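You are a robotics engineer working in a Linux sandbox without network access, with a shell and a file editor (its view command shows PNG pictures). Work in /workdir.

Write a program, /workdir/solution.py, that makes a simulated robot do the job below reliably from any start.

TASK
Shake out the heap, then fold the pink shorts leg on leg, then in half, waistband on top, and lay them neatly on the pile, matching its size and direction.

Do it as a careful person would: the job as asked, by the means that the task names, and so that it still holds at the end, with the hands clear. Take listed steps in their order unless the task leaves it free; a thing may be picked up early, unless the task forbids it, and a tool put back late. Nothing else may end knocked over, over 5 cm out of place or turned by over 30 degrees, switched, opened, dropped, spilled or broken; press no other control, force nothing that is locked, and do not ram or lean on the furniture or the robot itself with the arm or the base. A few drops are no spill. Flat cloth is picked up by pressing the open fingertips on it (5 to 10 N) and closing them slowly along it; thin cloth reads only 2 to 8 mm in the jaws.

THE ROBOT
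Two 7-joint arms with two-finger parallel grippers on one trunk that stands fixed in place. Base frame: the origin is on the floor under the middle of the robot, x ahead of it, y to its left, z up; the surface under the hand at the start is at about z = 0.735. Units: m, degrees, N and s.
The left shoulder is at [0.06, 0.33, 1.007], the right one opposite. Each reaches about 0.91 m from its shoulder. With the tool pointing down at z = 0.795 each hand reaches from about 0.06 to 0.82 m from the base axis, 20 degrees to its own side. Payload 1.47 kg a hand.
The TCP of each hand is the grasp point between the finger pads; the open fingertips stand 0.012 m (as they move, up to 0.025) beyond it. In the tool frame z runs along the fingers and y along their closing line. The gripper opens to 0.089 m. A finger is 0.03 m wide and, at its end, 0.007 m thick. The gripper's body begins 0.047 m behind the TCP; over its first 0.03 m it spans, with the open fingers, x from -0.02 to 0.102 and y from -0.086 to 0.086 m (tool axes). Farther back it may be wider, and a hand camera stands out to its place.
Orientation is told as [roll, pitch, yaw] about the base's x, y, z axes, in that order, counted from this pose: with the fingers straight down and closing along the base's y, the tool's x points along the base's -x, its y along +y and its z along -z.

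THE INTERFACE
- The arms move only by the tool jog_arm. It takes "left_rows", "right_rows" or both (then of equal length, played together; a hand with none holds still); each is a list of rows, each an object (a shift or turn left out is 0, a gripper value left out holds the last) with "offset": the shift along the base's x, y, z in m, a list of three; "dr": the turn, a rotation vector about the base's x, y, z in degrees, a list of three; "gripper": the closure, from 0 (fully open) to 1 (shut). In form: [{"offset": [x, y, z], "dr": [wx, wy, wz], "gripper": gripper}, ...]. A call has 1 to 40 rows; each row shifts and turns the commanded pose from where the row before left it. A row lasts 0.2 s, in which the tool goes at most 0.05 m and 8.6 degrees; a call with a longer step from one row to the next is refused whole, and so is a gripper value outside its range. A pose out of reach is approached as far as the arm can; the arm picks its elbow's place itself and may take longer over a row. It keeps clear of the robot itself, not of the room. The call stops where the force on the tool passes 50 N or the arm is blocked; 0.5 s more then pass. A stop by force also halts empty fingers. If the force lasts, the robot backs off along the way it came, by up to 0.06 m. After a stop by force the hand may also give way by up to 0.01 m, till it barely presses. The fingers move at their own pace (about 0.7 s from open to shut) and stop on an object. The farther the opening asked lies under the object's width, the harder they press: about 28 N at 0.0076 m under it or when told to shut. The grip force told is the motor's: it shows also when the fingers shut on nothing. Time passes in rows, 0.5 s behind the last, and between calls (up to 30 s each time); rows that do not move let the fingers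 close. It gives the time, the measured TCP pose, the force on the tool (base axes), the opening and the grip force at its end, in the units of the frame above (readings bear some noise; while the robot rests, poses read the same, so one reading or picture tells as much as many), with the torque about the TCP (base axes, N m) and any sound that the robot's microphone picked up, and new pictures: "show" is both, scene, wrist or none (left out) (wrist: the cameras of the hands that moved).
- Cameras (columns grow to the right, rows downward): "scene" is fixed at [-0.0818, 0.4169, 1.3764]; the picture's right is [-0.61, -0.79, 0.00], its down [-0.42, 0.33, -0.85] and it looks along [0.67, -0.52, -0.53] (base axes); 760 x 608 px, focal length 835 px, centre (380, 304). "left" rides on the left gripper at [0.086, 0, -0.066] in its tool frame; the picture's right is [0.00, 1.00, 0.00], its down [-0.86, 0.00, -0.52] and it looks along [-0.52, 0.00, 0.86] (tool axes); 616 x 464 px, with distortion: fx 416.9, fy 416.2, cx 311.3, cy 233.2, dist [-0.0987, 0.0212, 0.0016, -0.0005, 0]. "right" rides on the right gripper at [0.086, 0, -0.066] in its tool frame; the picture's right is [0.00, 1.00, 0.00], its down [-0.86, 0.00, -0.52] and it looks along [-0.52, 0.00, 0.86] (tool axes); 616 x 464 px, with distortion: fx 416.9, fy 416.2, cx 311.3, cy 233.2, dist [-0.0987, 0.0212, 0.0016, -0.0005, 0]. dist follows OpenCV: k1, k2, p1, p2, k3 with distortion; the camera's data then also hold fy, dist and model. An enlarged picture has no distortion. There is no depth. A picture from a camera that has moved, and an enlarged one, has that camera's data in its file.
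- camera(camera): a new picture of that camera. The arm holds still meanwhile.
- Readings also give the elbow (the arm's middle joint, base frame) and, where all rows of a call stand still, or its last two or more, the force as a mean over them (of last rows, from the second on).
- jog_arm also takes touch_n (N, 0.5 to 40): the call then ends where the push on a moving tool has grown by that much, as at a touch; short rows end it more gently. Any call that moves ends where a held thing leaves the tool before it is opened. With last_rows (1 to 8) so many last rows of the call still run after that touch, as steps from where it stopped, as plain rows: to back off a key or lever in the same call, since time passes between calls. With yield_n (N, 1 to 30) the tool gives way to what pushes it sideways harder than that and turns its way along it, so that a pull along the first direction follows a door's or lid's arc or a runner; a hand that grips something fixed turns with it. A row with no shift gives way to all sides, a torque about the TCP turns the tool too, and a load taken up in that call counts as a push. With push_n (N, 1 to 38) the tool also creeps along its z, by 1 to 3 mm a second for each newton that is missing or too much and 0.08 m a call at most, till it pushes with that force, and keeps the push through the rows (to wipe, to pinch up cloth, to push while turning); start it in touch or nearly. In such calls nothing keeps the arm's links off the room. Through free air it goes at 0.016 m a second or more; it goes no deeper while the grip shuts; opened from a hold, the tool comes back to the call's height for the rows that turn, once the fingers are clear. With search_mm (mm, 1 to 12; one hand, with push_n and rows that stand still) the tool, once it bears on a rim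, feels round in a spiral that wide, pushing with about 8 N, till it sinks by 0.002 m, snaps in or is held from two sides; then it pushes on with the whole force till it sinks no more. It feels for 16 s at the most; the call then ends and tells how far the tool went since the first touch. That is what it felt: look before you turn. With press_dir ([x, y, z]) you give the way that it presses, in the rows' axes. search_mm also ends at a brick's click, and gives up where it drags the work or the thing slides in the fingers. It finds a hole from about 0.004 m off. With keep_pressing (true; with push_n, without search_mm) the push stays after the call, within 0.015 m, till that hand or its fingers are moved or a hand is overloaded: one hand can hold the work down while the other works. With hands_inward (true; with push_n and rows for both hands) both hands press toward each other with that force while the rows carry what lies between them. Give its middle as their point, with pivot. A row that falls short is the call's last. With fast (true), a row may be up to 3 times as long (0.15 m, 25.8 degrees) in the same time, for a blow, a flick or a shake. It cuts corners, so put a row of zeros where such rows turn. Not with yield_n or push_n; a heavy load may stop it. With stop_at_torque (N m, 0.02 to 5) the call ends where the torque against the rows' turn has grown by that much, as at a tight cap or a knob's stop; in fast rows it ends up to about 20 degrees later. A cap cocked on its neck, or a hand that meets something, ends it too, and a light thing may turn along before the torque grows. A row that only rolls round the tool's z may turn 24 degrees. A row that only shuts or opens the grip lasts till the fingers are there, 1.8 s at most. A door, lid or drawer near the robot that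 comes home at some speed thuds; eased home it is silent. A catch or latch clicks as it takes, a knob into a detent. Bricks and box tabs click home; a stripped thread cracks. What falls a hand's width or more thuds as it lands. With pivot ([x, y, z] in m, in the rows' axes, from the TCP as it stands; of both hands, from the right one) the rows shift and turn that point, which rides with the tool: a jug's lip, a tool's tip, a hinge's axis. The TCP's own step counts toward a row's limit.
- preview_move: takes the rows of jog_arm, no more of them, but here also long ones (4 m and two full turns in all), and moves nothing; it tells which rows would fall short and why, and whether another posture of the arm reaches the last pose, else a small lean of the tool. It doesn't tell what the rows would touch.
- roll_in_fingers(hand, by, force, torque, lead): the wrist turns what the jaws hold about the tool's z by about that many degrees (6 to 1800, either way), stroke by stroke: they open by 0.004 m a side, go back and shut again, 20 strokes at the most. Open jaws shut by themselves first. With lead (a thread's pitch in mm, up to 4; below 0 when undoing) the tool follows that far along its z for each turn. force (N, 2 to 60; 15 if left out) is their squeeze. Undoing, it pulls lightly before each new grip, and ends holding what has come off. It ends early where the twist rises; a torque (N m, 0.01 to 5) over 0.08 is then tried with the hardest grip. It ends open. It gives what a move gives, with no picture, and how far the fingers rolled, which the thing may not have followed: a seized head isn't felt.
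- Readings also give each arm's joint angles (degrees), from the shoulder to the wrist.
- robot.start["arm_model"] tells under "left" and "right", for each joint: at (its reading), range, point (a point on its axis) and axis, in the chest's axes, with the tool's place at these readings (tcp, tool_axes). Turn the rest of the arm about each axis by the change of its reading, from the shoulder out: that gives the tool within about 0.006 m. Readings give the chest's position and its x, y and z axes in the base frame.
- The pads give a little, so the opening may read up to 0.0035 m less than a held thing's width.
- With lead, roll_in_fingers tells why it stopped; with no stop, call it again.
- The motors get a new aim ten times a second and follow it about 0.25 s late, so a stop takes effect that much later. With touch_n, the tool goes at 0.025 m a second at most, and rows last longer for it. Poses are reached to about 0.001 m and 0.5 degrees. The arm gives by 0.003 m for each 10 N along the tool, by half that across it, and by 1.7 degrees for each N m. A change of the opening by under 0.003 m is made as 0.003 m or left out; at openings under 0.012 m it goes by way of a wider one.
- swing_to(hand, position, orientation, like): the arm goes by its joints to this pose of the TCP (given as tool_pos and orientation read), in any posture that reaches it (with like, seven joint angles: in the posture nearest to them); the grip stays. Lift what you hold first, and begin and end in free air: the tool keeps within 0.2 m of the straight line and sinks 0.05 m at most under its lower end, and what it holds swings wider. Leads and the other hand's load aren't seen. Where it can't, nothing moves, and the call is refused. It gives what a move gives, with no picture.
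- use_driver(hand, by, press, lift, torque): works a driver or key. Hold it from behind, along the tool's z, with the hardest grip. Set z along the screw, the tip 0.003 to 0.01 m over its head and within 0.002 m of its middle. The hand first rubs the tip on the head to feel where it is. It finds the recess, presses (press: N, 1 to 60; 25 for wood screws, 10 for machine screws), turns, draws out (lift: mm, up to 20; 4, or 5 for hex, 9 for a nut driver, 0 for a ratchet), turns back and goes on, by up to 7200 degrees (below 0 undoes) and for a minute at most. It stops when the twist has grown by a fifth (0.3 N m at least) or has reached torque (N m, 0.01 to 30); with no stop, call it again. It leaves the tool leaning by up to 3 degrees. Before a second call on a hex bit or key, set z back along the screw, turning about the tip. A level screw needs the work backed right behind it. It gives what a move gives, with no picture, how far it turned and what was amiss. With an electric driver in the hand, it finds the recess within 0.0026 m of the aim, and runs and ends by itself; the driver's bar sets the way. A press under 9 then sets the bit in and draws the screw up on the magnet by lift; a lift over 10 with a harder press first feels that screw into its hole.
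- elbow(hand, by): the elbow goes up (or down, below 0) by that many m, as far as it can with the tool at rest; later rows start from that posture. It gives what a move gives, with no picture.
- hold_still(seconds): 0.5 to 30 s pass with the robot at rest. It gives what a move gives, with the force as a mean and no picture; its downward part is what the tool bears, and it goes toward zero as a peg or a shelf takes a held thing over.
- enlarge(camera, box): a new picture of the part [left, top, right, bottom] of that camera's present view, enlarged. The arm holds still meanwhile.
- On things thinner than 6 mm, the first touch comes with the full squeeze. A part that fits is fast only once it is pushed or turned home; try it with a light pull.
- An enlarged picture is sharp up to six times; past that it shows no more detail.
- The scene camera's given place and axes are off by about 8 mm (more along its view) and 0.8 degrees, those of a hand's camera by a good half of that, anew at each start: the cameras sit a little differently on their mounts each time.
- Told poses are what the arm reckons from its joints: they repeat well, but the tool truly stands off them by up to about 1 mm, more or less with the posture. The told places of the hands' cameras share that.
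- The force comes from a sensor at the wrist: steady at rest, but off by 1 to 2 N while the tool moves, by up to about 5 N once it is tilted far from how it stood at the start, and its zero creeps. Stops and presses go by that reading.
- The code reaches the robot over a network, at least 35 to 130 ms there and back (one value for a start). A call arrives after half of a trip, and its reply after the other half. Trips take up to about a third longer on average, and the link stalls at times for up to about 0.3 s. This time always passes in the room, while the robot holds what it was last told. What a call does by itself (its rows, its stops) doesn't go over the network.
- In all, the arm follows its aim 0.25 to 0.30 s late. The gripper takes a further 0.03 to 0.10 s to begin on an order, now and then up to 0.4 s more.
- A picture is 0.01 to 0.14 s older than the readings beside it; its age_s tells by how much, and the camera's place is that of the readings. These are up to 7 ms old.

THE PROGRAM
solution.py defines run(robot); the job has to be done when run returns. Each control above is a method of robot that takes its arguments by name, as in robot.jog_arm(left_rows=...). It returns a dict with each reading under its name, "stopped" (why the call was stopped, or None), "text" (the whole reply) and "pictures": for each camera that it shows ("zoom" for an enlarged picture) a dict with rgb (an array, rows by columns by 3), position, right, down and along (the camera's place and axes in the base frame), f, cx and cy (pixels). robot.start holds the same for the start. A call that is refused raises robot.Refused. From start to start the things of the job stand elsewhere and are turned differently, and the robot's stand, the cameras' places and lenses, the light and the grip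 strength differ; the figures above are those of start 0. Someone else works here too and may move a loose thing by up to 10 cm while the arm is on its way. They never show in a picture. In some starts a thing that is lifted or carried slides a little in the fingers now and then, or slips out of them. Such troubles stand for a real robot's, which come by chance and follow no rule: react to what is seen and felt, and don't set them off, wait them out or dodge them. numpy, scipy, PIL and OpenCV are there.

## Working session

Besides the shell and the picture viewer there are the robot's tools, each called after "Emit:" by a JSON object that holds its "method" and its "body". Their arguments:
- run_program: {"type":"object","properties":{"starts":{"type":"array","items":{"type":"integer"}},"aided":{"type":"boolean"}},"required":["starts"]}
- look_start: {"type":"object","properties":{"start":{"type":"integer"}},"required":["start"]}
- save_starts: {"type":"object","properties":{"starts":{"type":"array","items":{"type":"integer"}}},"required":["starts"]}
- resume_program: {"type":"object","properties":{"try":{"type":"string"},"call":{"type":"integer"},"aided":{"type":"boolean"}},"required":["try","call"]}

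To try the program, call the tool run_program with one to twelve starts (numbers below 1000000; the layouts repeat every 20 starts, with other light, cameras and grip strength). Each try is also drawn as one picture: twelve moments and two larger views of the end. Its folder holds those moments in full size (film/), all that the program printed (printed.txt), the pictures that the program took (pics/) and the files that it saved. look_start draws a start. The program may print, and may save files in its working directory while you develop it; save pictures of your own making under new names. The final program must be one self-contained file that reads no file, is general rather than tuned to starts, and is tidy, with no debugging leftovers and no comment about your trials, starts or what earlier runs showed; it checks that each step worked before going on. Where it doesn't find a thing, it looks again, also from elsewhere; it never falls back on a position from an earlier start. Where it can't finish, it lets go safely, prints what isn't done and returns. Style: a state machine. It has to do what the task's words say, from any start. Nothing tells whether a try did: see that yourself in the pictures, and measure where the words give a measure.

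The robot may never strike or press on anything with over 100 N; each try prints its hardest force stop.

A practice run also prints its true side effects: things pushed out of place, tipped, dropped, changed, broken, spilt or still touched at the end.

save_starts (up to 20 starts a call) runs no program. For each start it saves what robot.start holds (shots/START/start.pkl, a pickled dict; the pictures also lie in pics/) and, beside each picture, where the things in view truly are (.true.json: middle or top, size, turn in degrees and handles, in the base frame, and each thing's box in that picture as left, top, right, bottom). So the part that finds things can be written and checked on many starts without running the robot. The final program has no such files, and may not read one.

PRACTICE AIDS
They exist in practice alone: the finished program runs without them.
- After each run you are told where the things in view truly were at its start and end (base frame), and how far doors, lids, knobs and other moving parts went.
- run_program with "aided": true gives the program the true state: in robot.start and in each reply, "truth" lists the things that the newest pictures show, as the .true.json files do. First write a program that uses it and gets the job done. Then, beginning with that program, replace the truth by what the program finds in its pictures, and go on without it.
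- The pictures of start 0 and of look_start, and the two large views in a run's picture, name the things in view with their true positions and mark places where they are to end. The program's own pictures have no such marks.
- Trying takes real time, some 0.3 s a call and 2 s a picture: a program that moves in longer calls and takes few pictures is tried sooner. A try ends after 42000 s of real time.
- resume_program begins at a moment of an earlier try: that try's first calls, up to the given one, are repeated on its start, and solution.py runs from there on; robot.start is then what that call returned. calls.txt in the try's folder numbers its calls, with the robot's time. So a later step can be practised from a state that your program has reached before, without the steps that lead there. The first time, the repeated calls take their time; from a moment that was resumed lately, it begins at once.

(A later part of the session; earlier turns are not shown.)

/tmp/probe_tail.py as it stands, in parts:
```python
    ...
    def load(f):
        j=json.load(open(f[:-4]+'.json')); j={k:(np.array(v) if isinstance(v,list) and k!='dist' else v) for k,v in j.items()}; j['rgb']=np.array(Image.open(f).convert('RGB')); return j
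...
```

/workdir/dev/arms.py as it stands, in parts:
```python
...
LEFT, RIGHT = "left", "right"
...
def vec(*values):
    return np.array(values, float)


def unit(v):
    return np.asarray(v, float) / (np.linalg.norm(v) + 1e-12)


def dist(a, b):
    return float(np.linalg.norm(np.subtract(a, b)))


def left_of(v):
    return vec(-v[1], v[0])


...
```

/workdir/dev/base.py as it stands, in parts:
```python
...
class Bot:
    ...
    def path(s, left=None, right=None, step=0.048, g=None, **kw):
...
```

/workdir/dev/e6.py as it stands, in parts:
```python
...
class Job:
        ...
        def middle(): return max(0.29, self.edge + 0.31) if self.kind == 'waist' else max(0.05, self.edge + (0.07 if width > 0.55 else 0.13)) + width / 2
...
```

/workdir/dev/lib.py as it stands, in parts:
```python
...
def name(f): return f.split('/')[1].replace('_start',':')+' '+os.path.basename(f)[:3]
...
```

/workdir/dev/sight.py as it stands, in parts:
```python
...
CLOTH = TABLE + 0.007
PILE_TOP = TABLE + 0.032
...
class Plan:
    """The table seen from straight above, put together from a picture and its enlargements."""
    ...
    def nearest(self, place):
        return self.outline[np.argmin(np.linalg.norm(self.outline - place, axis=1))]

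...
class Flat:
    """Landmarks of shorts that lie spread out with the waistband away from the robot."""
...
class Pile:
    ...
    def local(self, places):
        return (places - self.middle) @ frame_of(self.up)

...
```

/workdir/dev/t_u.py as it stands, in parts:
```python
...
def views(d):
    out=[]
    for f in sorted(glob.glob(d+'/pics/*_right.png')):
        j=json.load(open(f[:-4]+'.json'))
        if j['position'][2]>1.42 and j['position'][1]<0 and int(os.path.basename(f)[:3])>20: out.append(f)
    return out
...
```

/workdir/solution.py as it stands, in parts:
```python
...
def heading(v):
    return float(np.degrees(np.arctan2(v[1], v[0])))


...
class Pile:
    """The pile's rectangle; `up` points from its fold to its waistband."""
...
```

View /tmp/res.jpg

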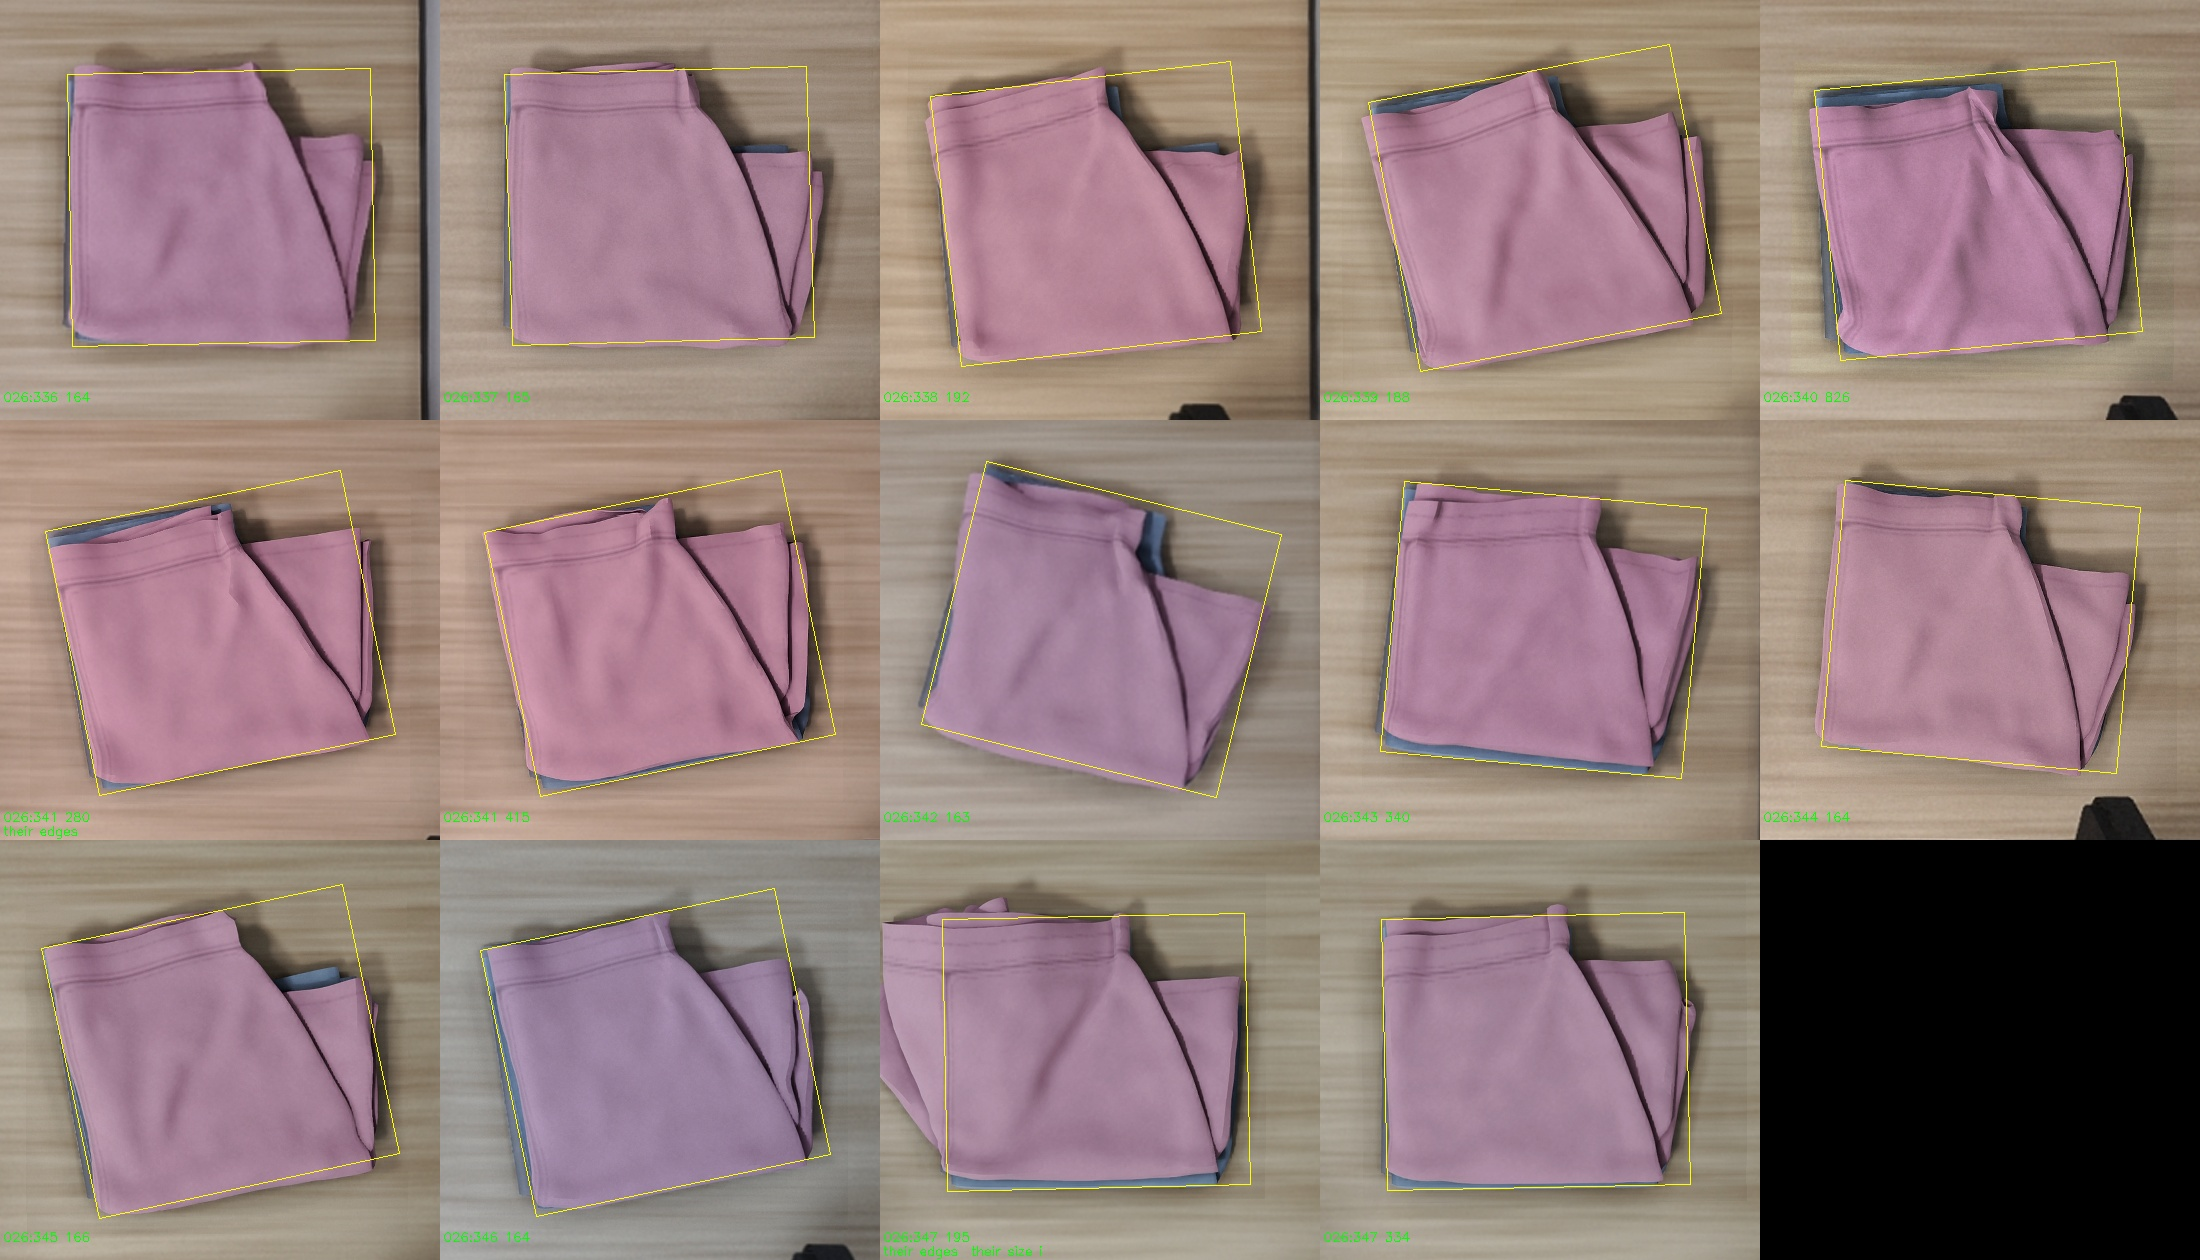

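View /tmp/strip.jpg

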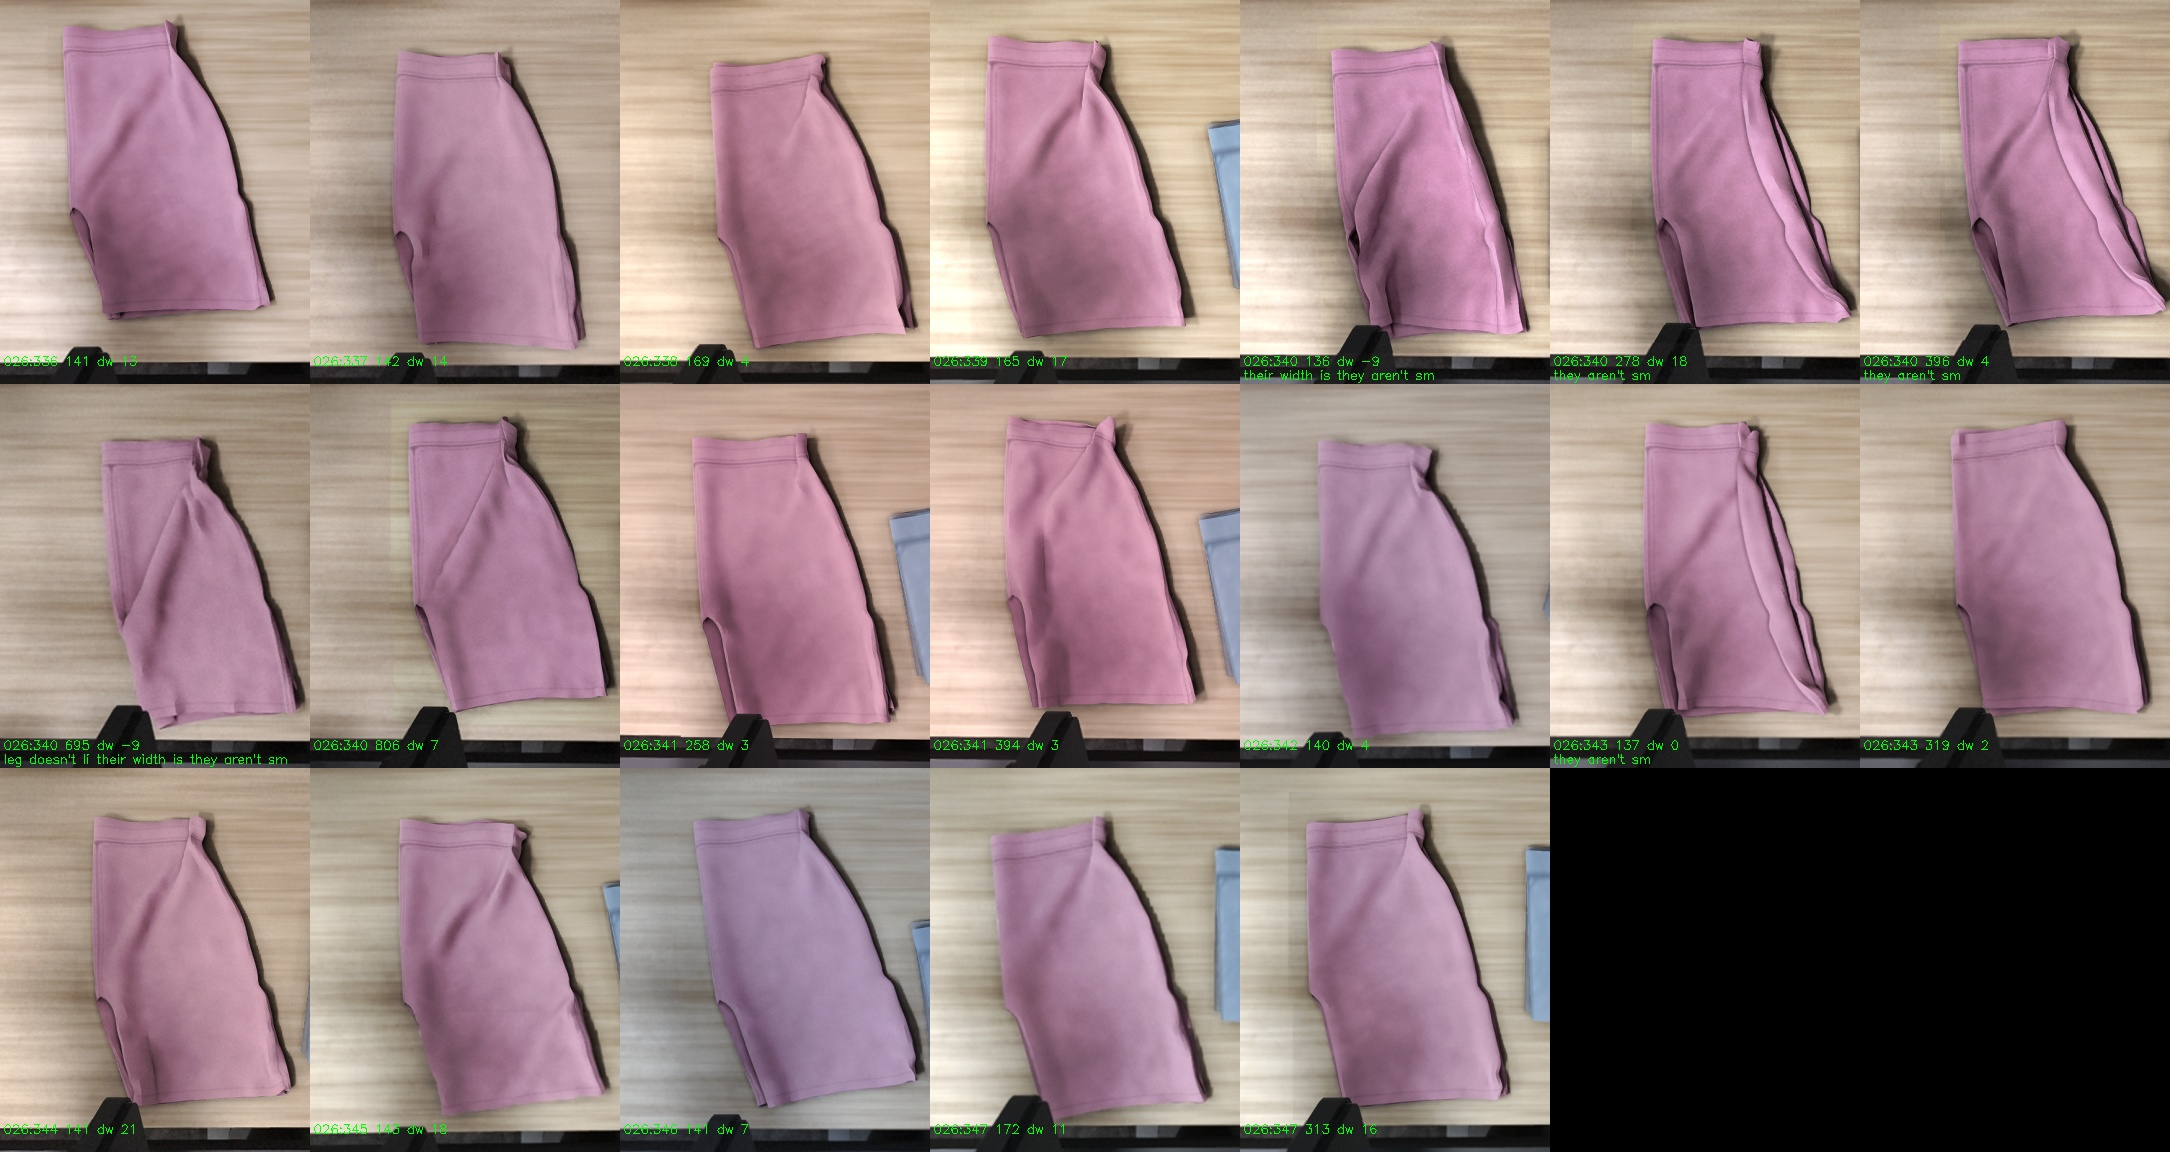

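```bash
cd /workdir; cmp solution.py old/final_026.py && echo same; grep -nE "open\(|import |truth|pickle|imread|imwrite|start [0-9]" solution.py; python3 - <<'E'
import sys; sys.path.insert(0,'/workdir/dev')
from t_u import *
ims=[]
for d in sorted(glob.glob('runs/026_start*')):
    first=Pile(load(sorted(glob.glob(d+'/pics/*_right.png'))[1])); last=None
    for f in views(d):
        try: last=Pile(load(f))
        except Setback: pass
    print(d[-3:],'pile shift mm',np.round(1000*(last.middle-first.middle),1),'turn %.1f'%(heading(last.up)-heading(first.up)))
E
ls runs/026_start346/film | head -20
```

```text
same
19:import cv2
20:import numpy as np
21:from scipy.sparse.csgraph import connected_components
22:from scipy.spatial.transform import Rotation
336 pile shift mm [1.  0.4] turn 0.2
337 pile shift mm [0.6 1.1] turn 0.1
338 pile shift mm [ 2.6 -1.4] turn 0.1
339 pile shift mm [-1.5  1.4] turn -0.0
340 pile shift mm [  7.5 -13.4] turn 4.1
341 pile shift mm [-0.2 -0.1] turn -0.2
342 pile shift mm [-0.5  0. ] turn -0.0
343 pile shift mm [ 0.2 -0.1] turn 0.0
344 pile shift mm [ 0.3 -0.6] turn 0.0
345 pile shift mm [-0.3 -0.2] turn 0.1
346 pile shift mm [ 10.7 -19.7] turn 6.7
347 pile shift mm [ 0.2 -0.1] turn 0.1
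00_0s.png
01_11s.png
02_34s.png
03_46s.png
04_63s.png
05_77s.png
06_96s.png
07_109s.png
08_130s.png
09_147s.png
10_179s.png
11_195s.png
```

View /workdir/runs/026_start346/film.png

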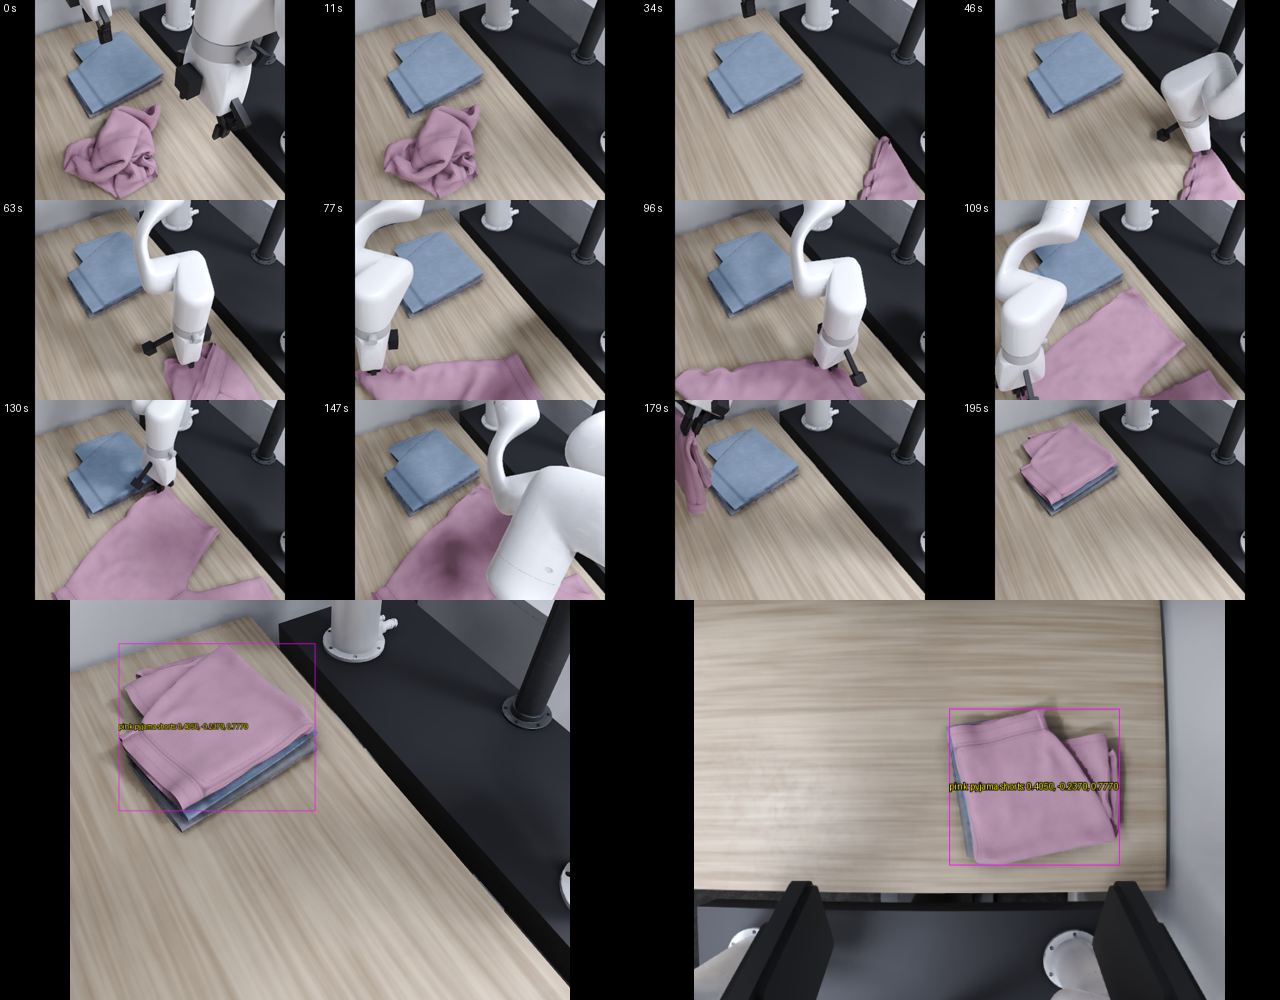

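```bash
cd /workdir; cat > /tmp/pk.py <<'E'
import sys,pickle; sys.path.insert(0,'/workdir/dev')
from t_u import *
def lefts(d):
    return [f for f in sorted(glob.glob(d+'/pics/*_left.png')) if (lambda j:j['position'][2]>1.42 and j['position'][1]>0.25)(json.load(open(f[:-4]+'.json')))]
num=lambda f:int(os.path.basename(f)[:3])
def out(pile,p): 
    q=abs(pile.local(p))-pile.size/2
    return np.linalg.norm(np.maximum(q,0))+min(q.max(),0)
R=[]
for d in sorted(sum([glob.glob(f'runs/{r}_start*') for r in sys.argv[1:]],[])):
    f0=sorted(glob.glob(d+'/pics/*_right.png'))[1]; piles=[(num(f0),Pile(load(f0)))]
    for f in views(d):
        try: piles.append((num(f),Pile(load(f))))
        except Setback: pass
    fs=lefts(d)
    for a,b in zip(fs,fs[1:]):
        if num(b)-num(a)>30: continue
        try: P=Plan([load(a)],CLOTH); Q=Plan([load(b)],CLOTH)
        except Setback: continue
        if P.area<0.2 or not 0.16<Q.area<0.21: continue
        flat=Flat(P); before=[p for n,p in piles if n<num(a)][-1]; after=[p for n,p in piles if n>num(b)]
        if not after: continue
        after=after[0]; up=unit(flat.up+unit(flat.top-flat.crotch)); hand,side=RIGHT,-1
        seam=unit(flat.waist[hand]-flat.hem[hand]); edge=P.nearest(flat.hem[hand]+seam*0.02+left_of(seam)*side*0.02)
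        width=min(before.size[1]+0.011,dist(flat.hem[hand],flat.inner_hem[hand])+0.067)
        aside=width-abs((flat.waist[hand]-flat.top)@left_of(up)); drop=np.sqrt((dist(edge,flat.waist[hand])-0.005)**2-aside**2)
        place=flat.waist[hand]+left_of(up)*side*aside-up*drop
        R.append((round(1000*out(before,place)),name(a),'crotch-edge %d'%(1000*(flat.crotch[1]-before.left_edge)),'crotch y %d'%(1000*flat.crotch[1]),'up %.1f'%heading(up),np.round(place,3).tolist(),'shift',np.round(1000*(after.middle-before.middle)).tolist(),'turn %.1f'%(heading(after.up)-heading(before.up))))
R.sort()
for r in R[:30]: print(*r)
print(len(R),'others with shift>4:'); [print(*r) for r in R[30:] if np.hypot(*r[-2])>4]
print('crotch y',np.percentile([int(r[3].split()[-1]) for r in R],[0,10,50,90,100]),'c-e',np.percentile([int(r[2].split()[-1]) for r in R],[0,10,50,90,100]))
E
python3 /tmp/pk.py 021 023 024 026; python3 - <<'E'
import cv2,numpy as np
d='/workdir/runs/026_start346/film/'
ims=[cv2.imread(d+f) for f in ('07_109s.png','08_130s.png','09_147s.png')]
cv2.imwrite('/tmp/a.jpg',np.hstack([cv2.resize(i,(720,576)) for i in ims]))
E
sed -n 85,112p runs/026_start346/calls.txt | tr '\n' ';'
```

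```text
32 026:346 097 crotch-edge 336 crotch y 270 up 3.9 [0.308, -0.051] shift [11.0, -20.0] turn 6.7
36 021:300 099 crotch-edge 349 crotch y 262 up 2.5 [0.291, -0.058] shift [7.0, -12.0] turn 4.0
41 021:304 100 crotch-edge 360 crotch y 263 up 1.9 [0.288, -0.06] shift [-2.0, 0.0] turn -0.1
43 021:306 284 crotch-edge 342 crotch y 275 up 2.1 [0.287, -0.045] shift [4.0, -9.0] turn 2.9
46 021:304 221 crotch-edge 367 crotch y 269 up 1.5 [0.292, -0.052] shift [2.0, -1.0] turn 0.1
49 023:320 096 crotch-edge 359 crotch y 263 up 0.9 [0.287, -0.057] shift [5.0, -9.0] turn 3.4
51 026:340 356 crotch-edge 360 crotch y 258 up 3.1 [0.301, -0.062] shift [5.0, -9.0] turn 2.7
51 026:344 101 crotch-edge 363 crotch y 268 up -0.2 [0.282, -0.044] shift [0.0, -1.0] turn 0.0
55 021:306 097 crotch-edge 352 crotch y 285 up 1.1 [0.255, -0.034] shift [2.0, -1.0] turn 0.5
56 026:340 241 crotch-edge 365 crotch y 264 up 1.3 [0.287, -0.052] shift [2.0, -4.0] turn 1.4
58 024:324 585 crotch-edge 367 crotch y 275 up -1.3 [0.264, -0.048] shift [1.0, 1.0] turn 0.1
59 024:326 100 crotch-edge 351 crotch y 286 up -1.0 [0.283, -0.026] shift [3.0, 1.0] turn 0.5
64 026:340 096 crotch-edge 371 crotch y 270 up 0.7 [0.267, -0.048] shift [0.0, -0.0] turn 0.0
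65 023:320 488 crotch-edge 361 crotch y 263 up 1.7 [0.291, -0.057] shift [2.0, -5.0] turn 1.3
65 023:321 393 crotch-edge 330 crotch y 307 up -0.3 [0.334, -0.007] shift [-0.0, 0.0] turn -0.1
66 023:317 097 crotch-edge 374 crotch y 256 up 1.5 [0.29, -0.064] shift [1.0, 0.0] turn 0.1
67 026:340 770 crotch-edge 366 crotch y 260 up 2.2 [0.299, -0.062] shift [-0.0, -0.0] turn 0.1
71 026:340 526 crotch-edge 358 crotch y 252 up 0.0 [0.272, -0.061] shift [1.0, -0.0] turn -0.1
73 021:301 249 crotch-edge 335 crotch y 313 up 0.8 [0.273, -0.005] shift [0.0, -0.0] turn -0.2
74 026:340 471 crotch-edge 372 crotch y 266 up 2.2 [0.288, -0.056] shift [1.0, -0.0] turn -0.1
78 024:324 446 crotch-edge 376 crotch y 284 up -3.0 [0.25, -0.032] shift [1.0, -1.0] turn -0.2
78 024:325 246 crotch-edge 345 crotch y 277 up 1.4 [0.283, -0.042] shift [-0.0, -0.0] turn 0.1
78 024:328 277 crotch-edge 350 crotch y 268 up 0.9 [0.298, -0.052] shift [0.0, -0.0] turn -0.0
78 026:340 659 crotch-edge 373 crotch y 267 up 0.0 [0.275, -0.053] shift [1.0, -0.0] turn -0.1
79 021:300 244 crotch-edge 365 crotch y 275 up -1.9 [0.273, -0.037] shift [1.0, 1.0] turn 0.0
81 024:333 100 crotch-edge 342 crotch y 272 up 2.0 [0.309, -0.045] shift [-1.0, -0.0] turn 0.0
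82 023:319 097 crotch-edge 349 crotch y 304 up -0.1 [0.271, -0.016] shift [0.0, -1.0] turn 0.1
83 021:301 192 crotch-edge 342 crotch y 320 up -0.2 [0.302, 0.01] shift [0.0, -0.0] turn -0.2
83 023:320 267 crotch-edge 374 crotch y 276 up -0.1 [0.277, -0.041] shift [1.0, 1.0] turn -0.2
84 024:334 377 crotch-edge 368 crotch y 258 up 1.9 [0.287, -0.065] shift [0.0, -0.0] turn 0.1
91 others with shift>4:
137 023:322 394 crotch-edge 377 crotch y 279 up -1.6 [0.276, -0.036] shift [-5.0, -8.0] turn -3.7
crotch y [252. 263. 277. 313. 333.] c-e [330. 343. 366. 409. 444.]
85 115.8 s preview_move;86 116.6 s jog_arm;87 116.6 s preview_move;88 118.8 s jog_arm;89 122.4 s swing_to;90 122.5 s preview_move;91 124.9 s jog_arm;92 127.9 s jog_arm;93 128.0 s preview_move;94 130.3 s jog_arm;95 132.3 s jog_arm;96 132.4 s preview_move;97 134.0 s jog_arm;98 134.1 s preview_move;99 134.9 s jog_arm;100 135.0 s preview_move;101 138.8 s jog_arm;102 140.0 s jog_arm;103 140.0 s preview_move;104 141.7 s jog_arm;105 141.7 s preview_move;106 143.3 s jog_arm;107 143.5 s preview_move;108 146.7 s jog_arm;109 149.8 s jog_arm;110 149.9 s preview_move;111 153.7 s jog_arm;112 155.8 s jog_arm;
```

View /tmp/a.jpg

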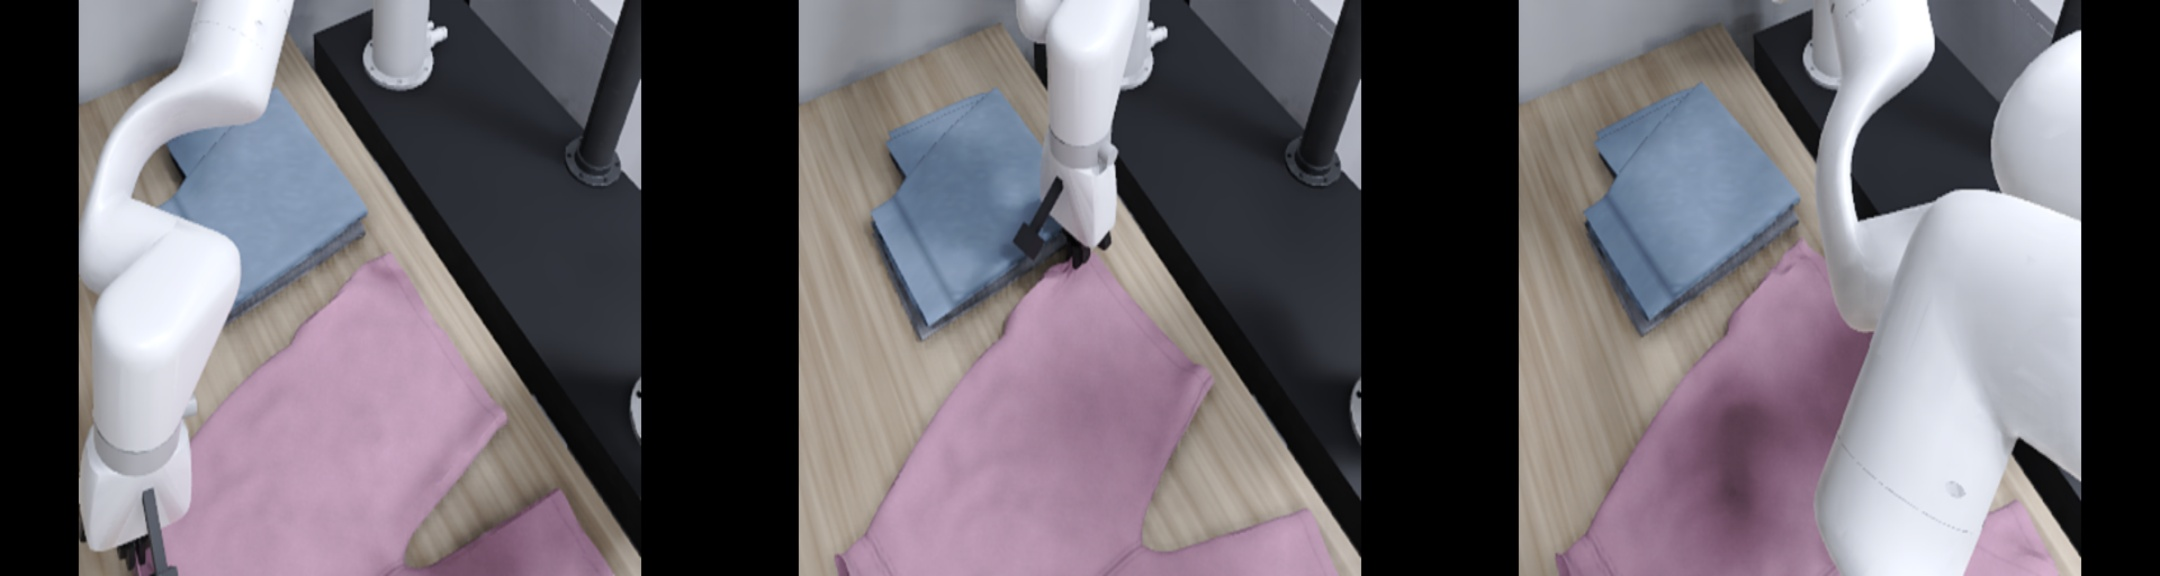

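```bash
cd /workdir; python3 - <<'E'
import sys; sys.path.insert(0,'/workdir/dev')
from t_u import *
seen=set()
for d in sorted(glob.glob('runs/02[346]_start*'),key=lambda d:int(d[-3:])%20):
    k=int(d[-3:])%20
    if k in seen: continue
    seen.add(k); pic=load(sorted(glob.glob(d+'/pics/*_right.png'))[1]); p=Pile(pic); o=Plan([pic],PILE_TOP,'blue').outline
    old=max(0.27,p.left_edge+0.35)
    def out(q):
        q=abs(p.local(q))-p.size/2; return 1000*(np.linalg.norm(np.maximum(q,0))+min(q.max(),0))
    ne=o[o[:,0]<0.34,1].max(initial=-1); new=np.clip(ne+0.405,old,max(old,0.32))
    print(k,p.middle.round(3),'hd %.0f'%heading(p.up),'left %.3f near %.3f'%(p.left_edge,ne),'old %.3f clear %d'%(old,out(vec(0.29,old-0.325))),'new %.3f clear %d'%(new,out(vec(0.29,new-0.325))))
E
```

```text
0 [ 0.432 -0.254] hd 1 left -0.101 near -0.108 old 0.270 clear 51 new 0.297 clear 78
1 [ 0.462 -0.2  ] hd 13 left -0.022 near -0.073 old 0.328 clear 83 new 0.328 clear 83
2 [ 0.491 -0.271] hd -14 left -0.098 near -0.320 old 0.270 clear 112 new 0.270 clear 112
3 [ 0.491 -0.282] hd -5 left -0.125 near -1.000 old 0.270 clear 102 new 0.270 clear 102
4 [ 0.423 -0.25 ] hd -5 left -0.095 near -0.095 old 0.270 clear 37 new 0.310 clear 76
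5 [ 0.472 -0.24 ] hd 11 left -0.068 near -0.114 old 0.282 clear 75 new 0.291 clear 84
6 [ 0.408 -0.226] hd 5 left -0.065 near -0.082 old 0.285 clear 44 new 0.320 clear 79
7 [ 0.509 -0.215] hd 1 left -0.063 near -1.000 old 0.287 clear 84 new 0.287 clear 84
8 [ 0.446 -0.264] hd -21 left -0.082 near -0.162 old 0.270 clear 84 new 0.270 clear 84
9 [ 0.419 -0.303] hd 9 left -0.135 near -0.162 old 0.270 clear 112 new 0.270 clear 112
10 [ 0.513 -0.255] hd 9 left -0.090 near -1.000 old 0.270 clear 99 new 0.270 clear 99
11 [ 0.463 -0.315] hd 3 left -0.158 near -0.175 old 0.270 clear 120 new 0.270 clear 120
12 [ 0.456 -0.305] hd 8 left -0.140 near -0.171 old 0.270 clear 118 new 0.270 clear 118
13 [ 0.465 -0.246] hd 14 left -0.070 near -0.123 old 0.280 clear 84 new 0.282 clear 86
14 [ 0.475 -0.253] hd -7 left -0.095 near -0.262 old 0.270 clear 79 new 0.270 clear 79
15 [ 0.498 -0.226] hd 18 left -0.042 near -0.122 old 0.308 clear 112 new 0.308 clear 112
16 [ 0.472 -0.302] hd 1 left -0.150 near -0.162 old 0.270 clear 107 new 0.270 clear 107
17 [ 0.458 -0.271] hd 2 left -0.118 near -0.126 old 0.270 clear 73 new 0.279 clear 82
18 [ 0.431 -0.297] hd 7 left -0.132 near -0.156 old 0.270 clear 103 new 0.270 clear 103
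19 [ 0.464 -0.226] hd 11 left -0.051 near -0.096 old 0.299 clear 75 new 0.309 clear 85
```

```bash
cd /workdir && ls old | tail -8 && cmp solution.py old/final_026.py && echo same && grep -n "left_edge" dev/*.py | head -20 && wc -l solution.py
```

```text
job_026.py
sight_011.py
sight_012.py
sight_020.py
sight_021.py
sight_024.py
sight_026.py
spy_012.py
same
dev/job.py:175:        arms, y, inward = self.arms, max(self.pile.left_edge + 0.06, 0.03), self.plan.inward(edge)
dev/job.py:216:        edge = self.pile.left_edge
dev/job.py:266:                and within(flat.crotch[1], self.pile.left_edge + 0.315, 0.38)):
dev/job.py:281:        if edge[0] > 0.72 or edge[1] < self.pile.left_edge + 0.05:
dev/job.py:329:        self.shake_and_lay(lambda width: max(0.27, self.pile.left_edge + 0.35), WAIST_LAY)
dev/mock3.py:34:    S('unwind'); S('find_pile',[[.4,0],[.65,0],[.62,.2],[.4,.2]]); print(j.pile.middle,j.pile.left_edge)
dev/mock3.py:40:    y=max(.27,j.pile.left_edge+.35)
dev/sight.py:203:        self.left_edge = outline[:, 1].max()
992 solution.py
```

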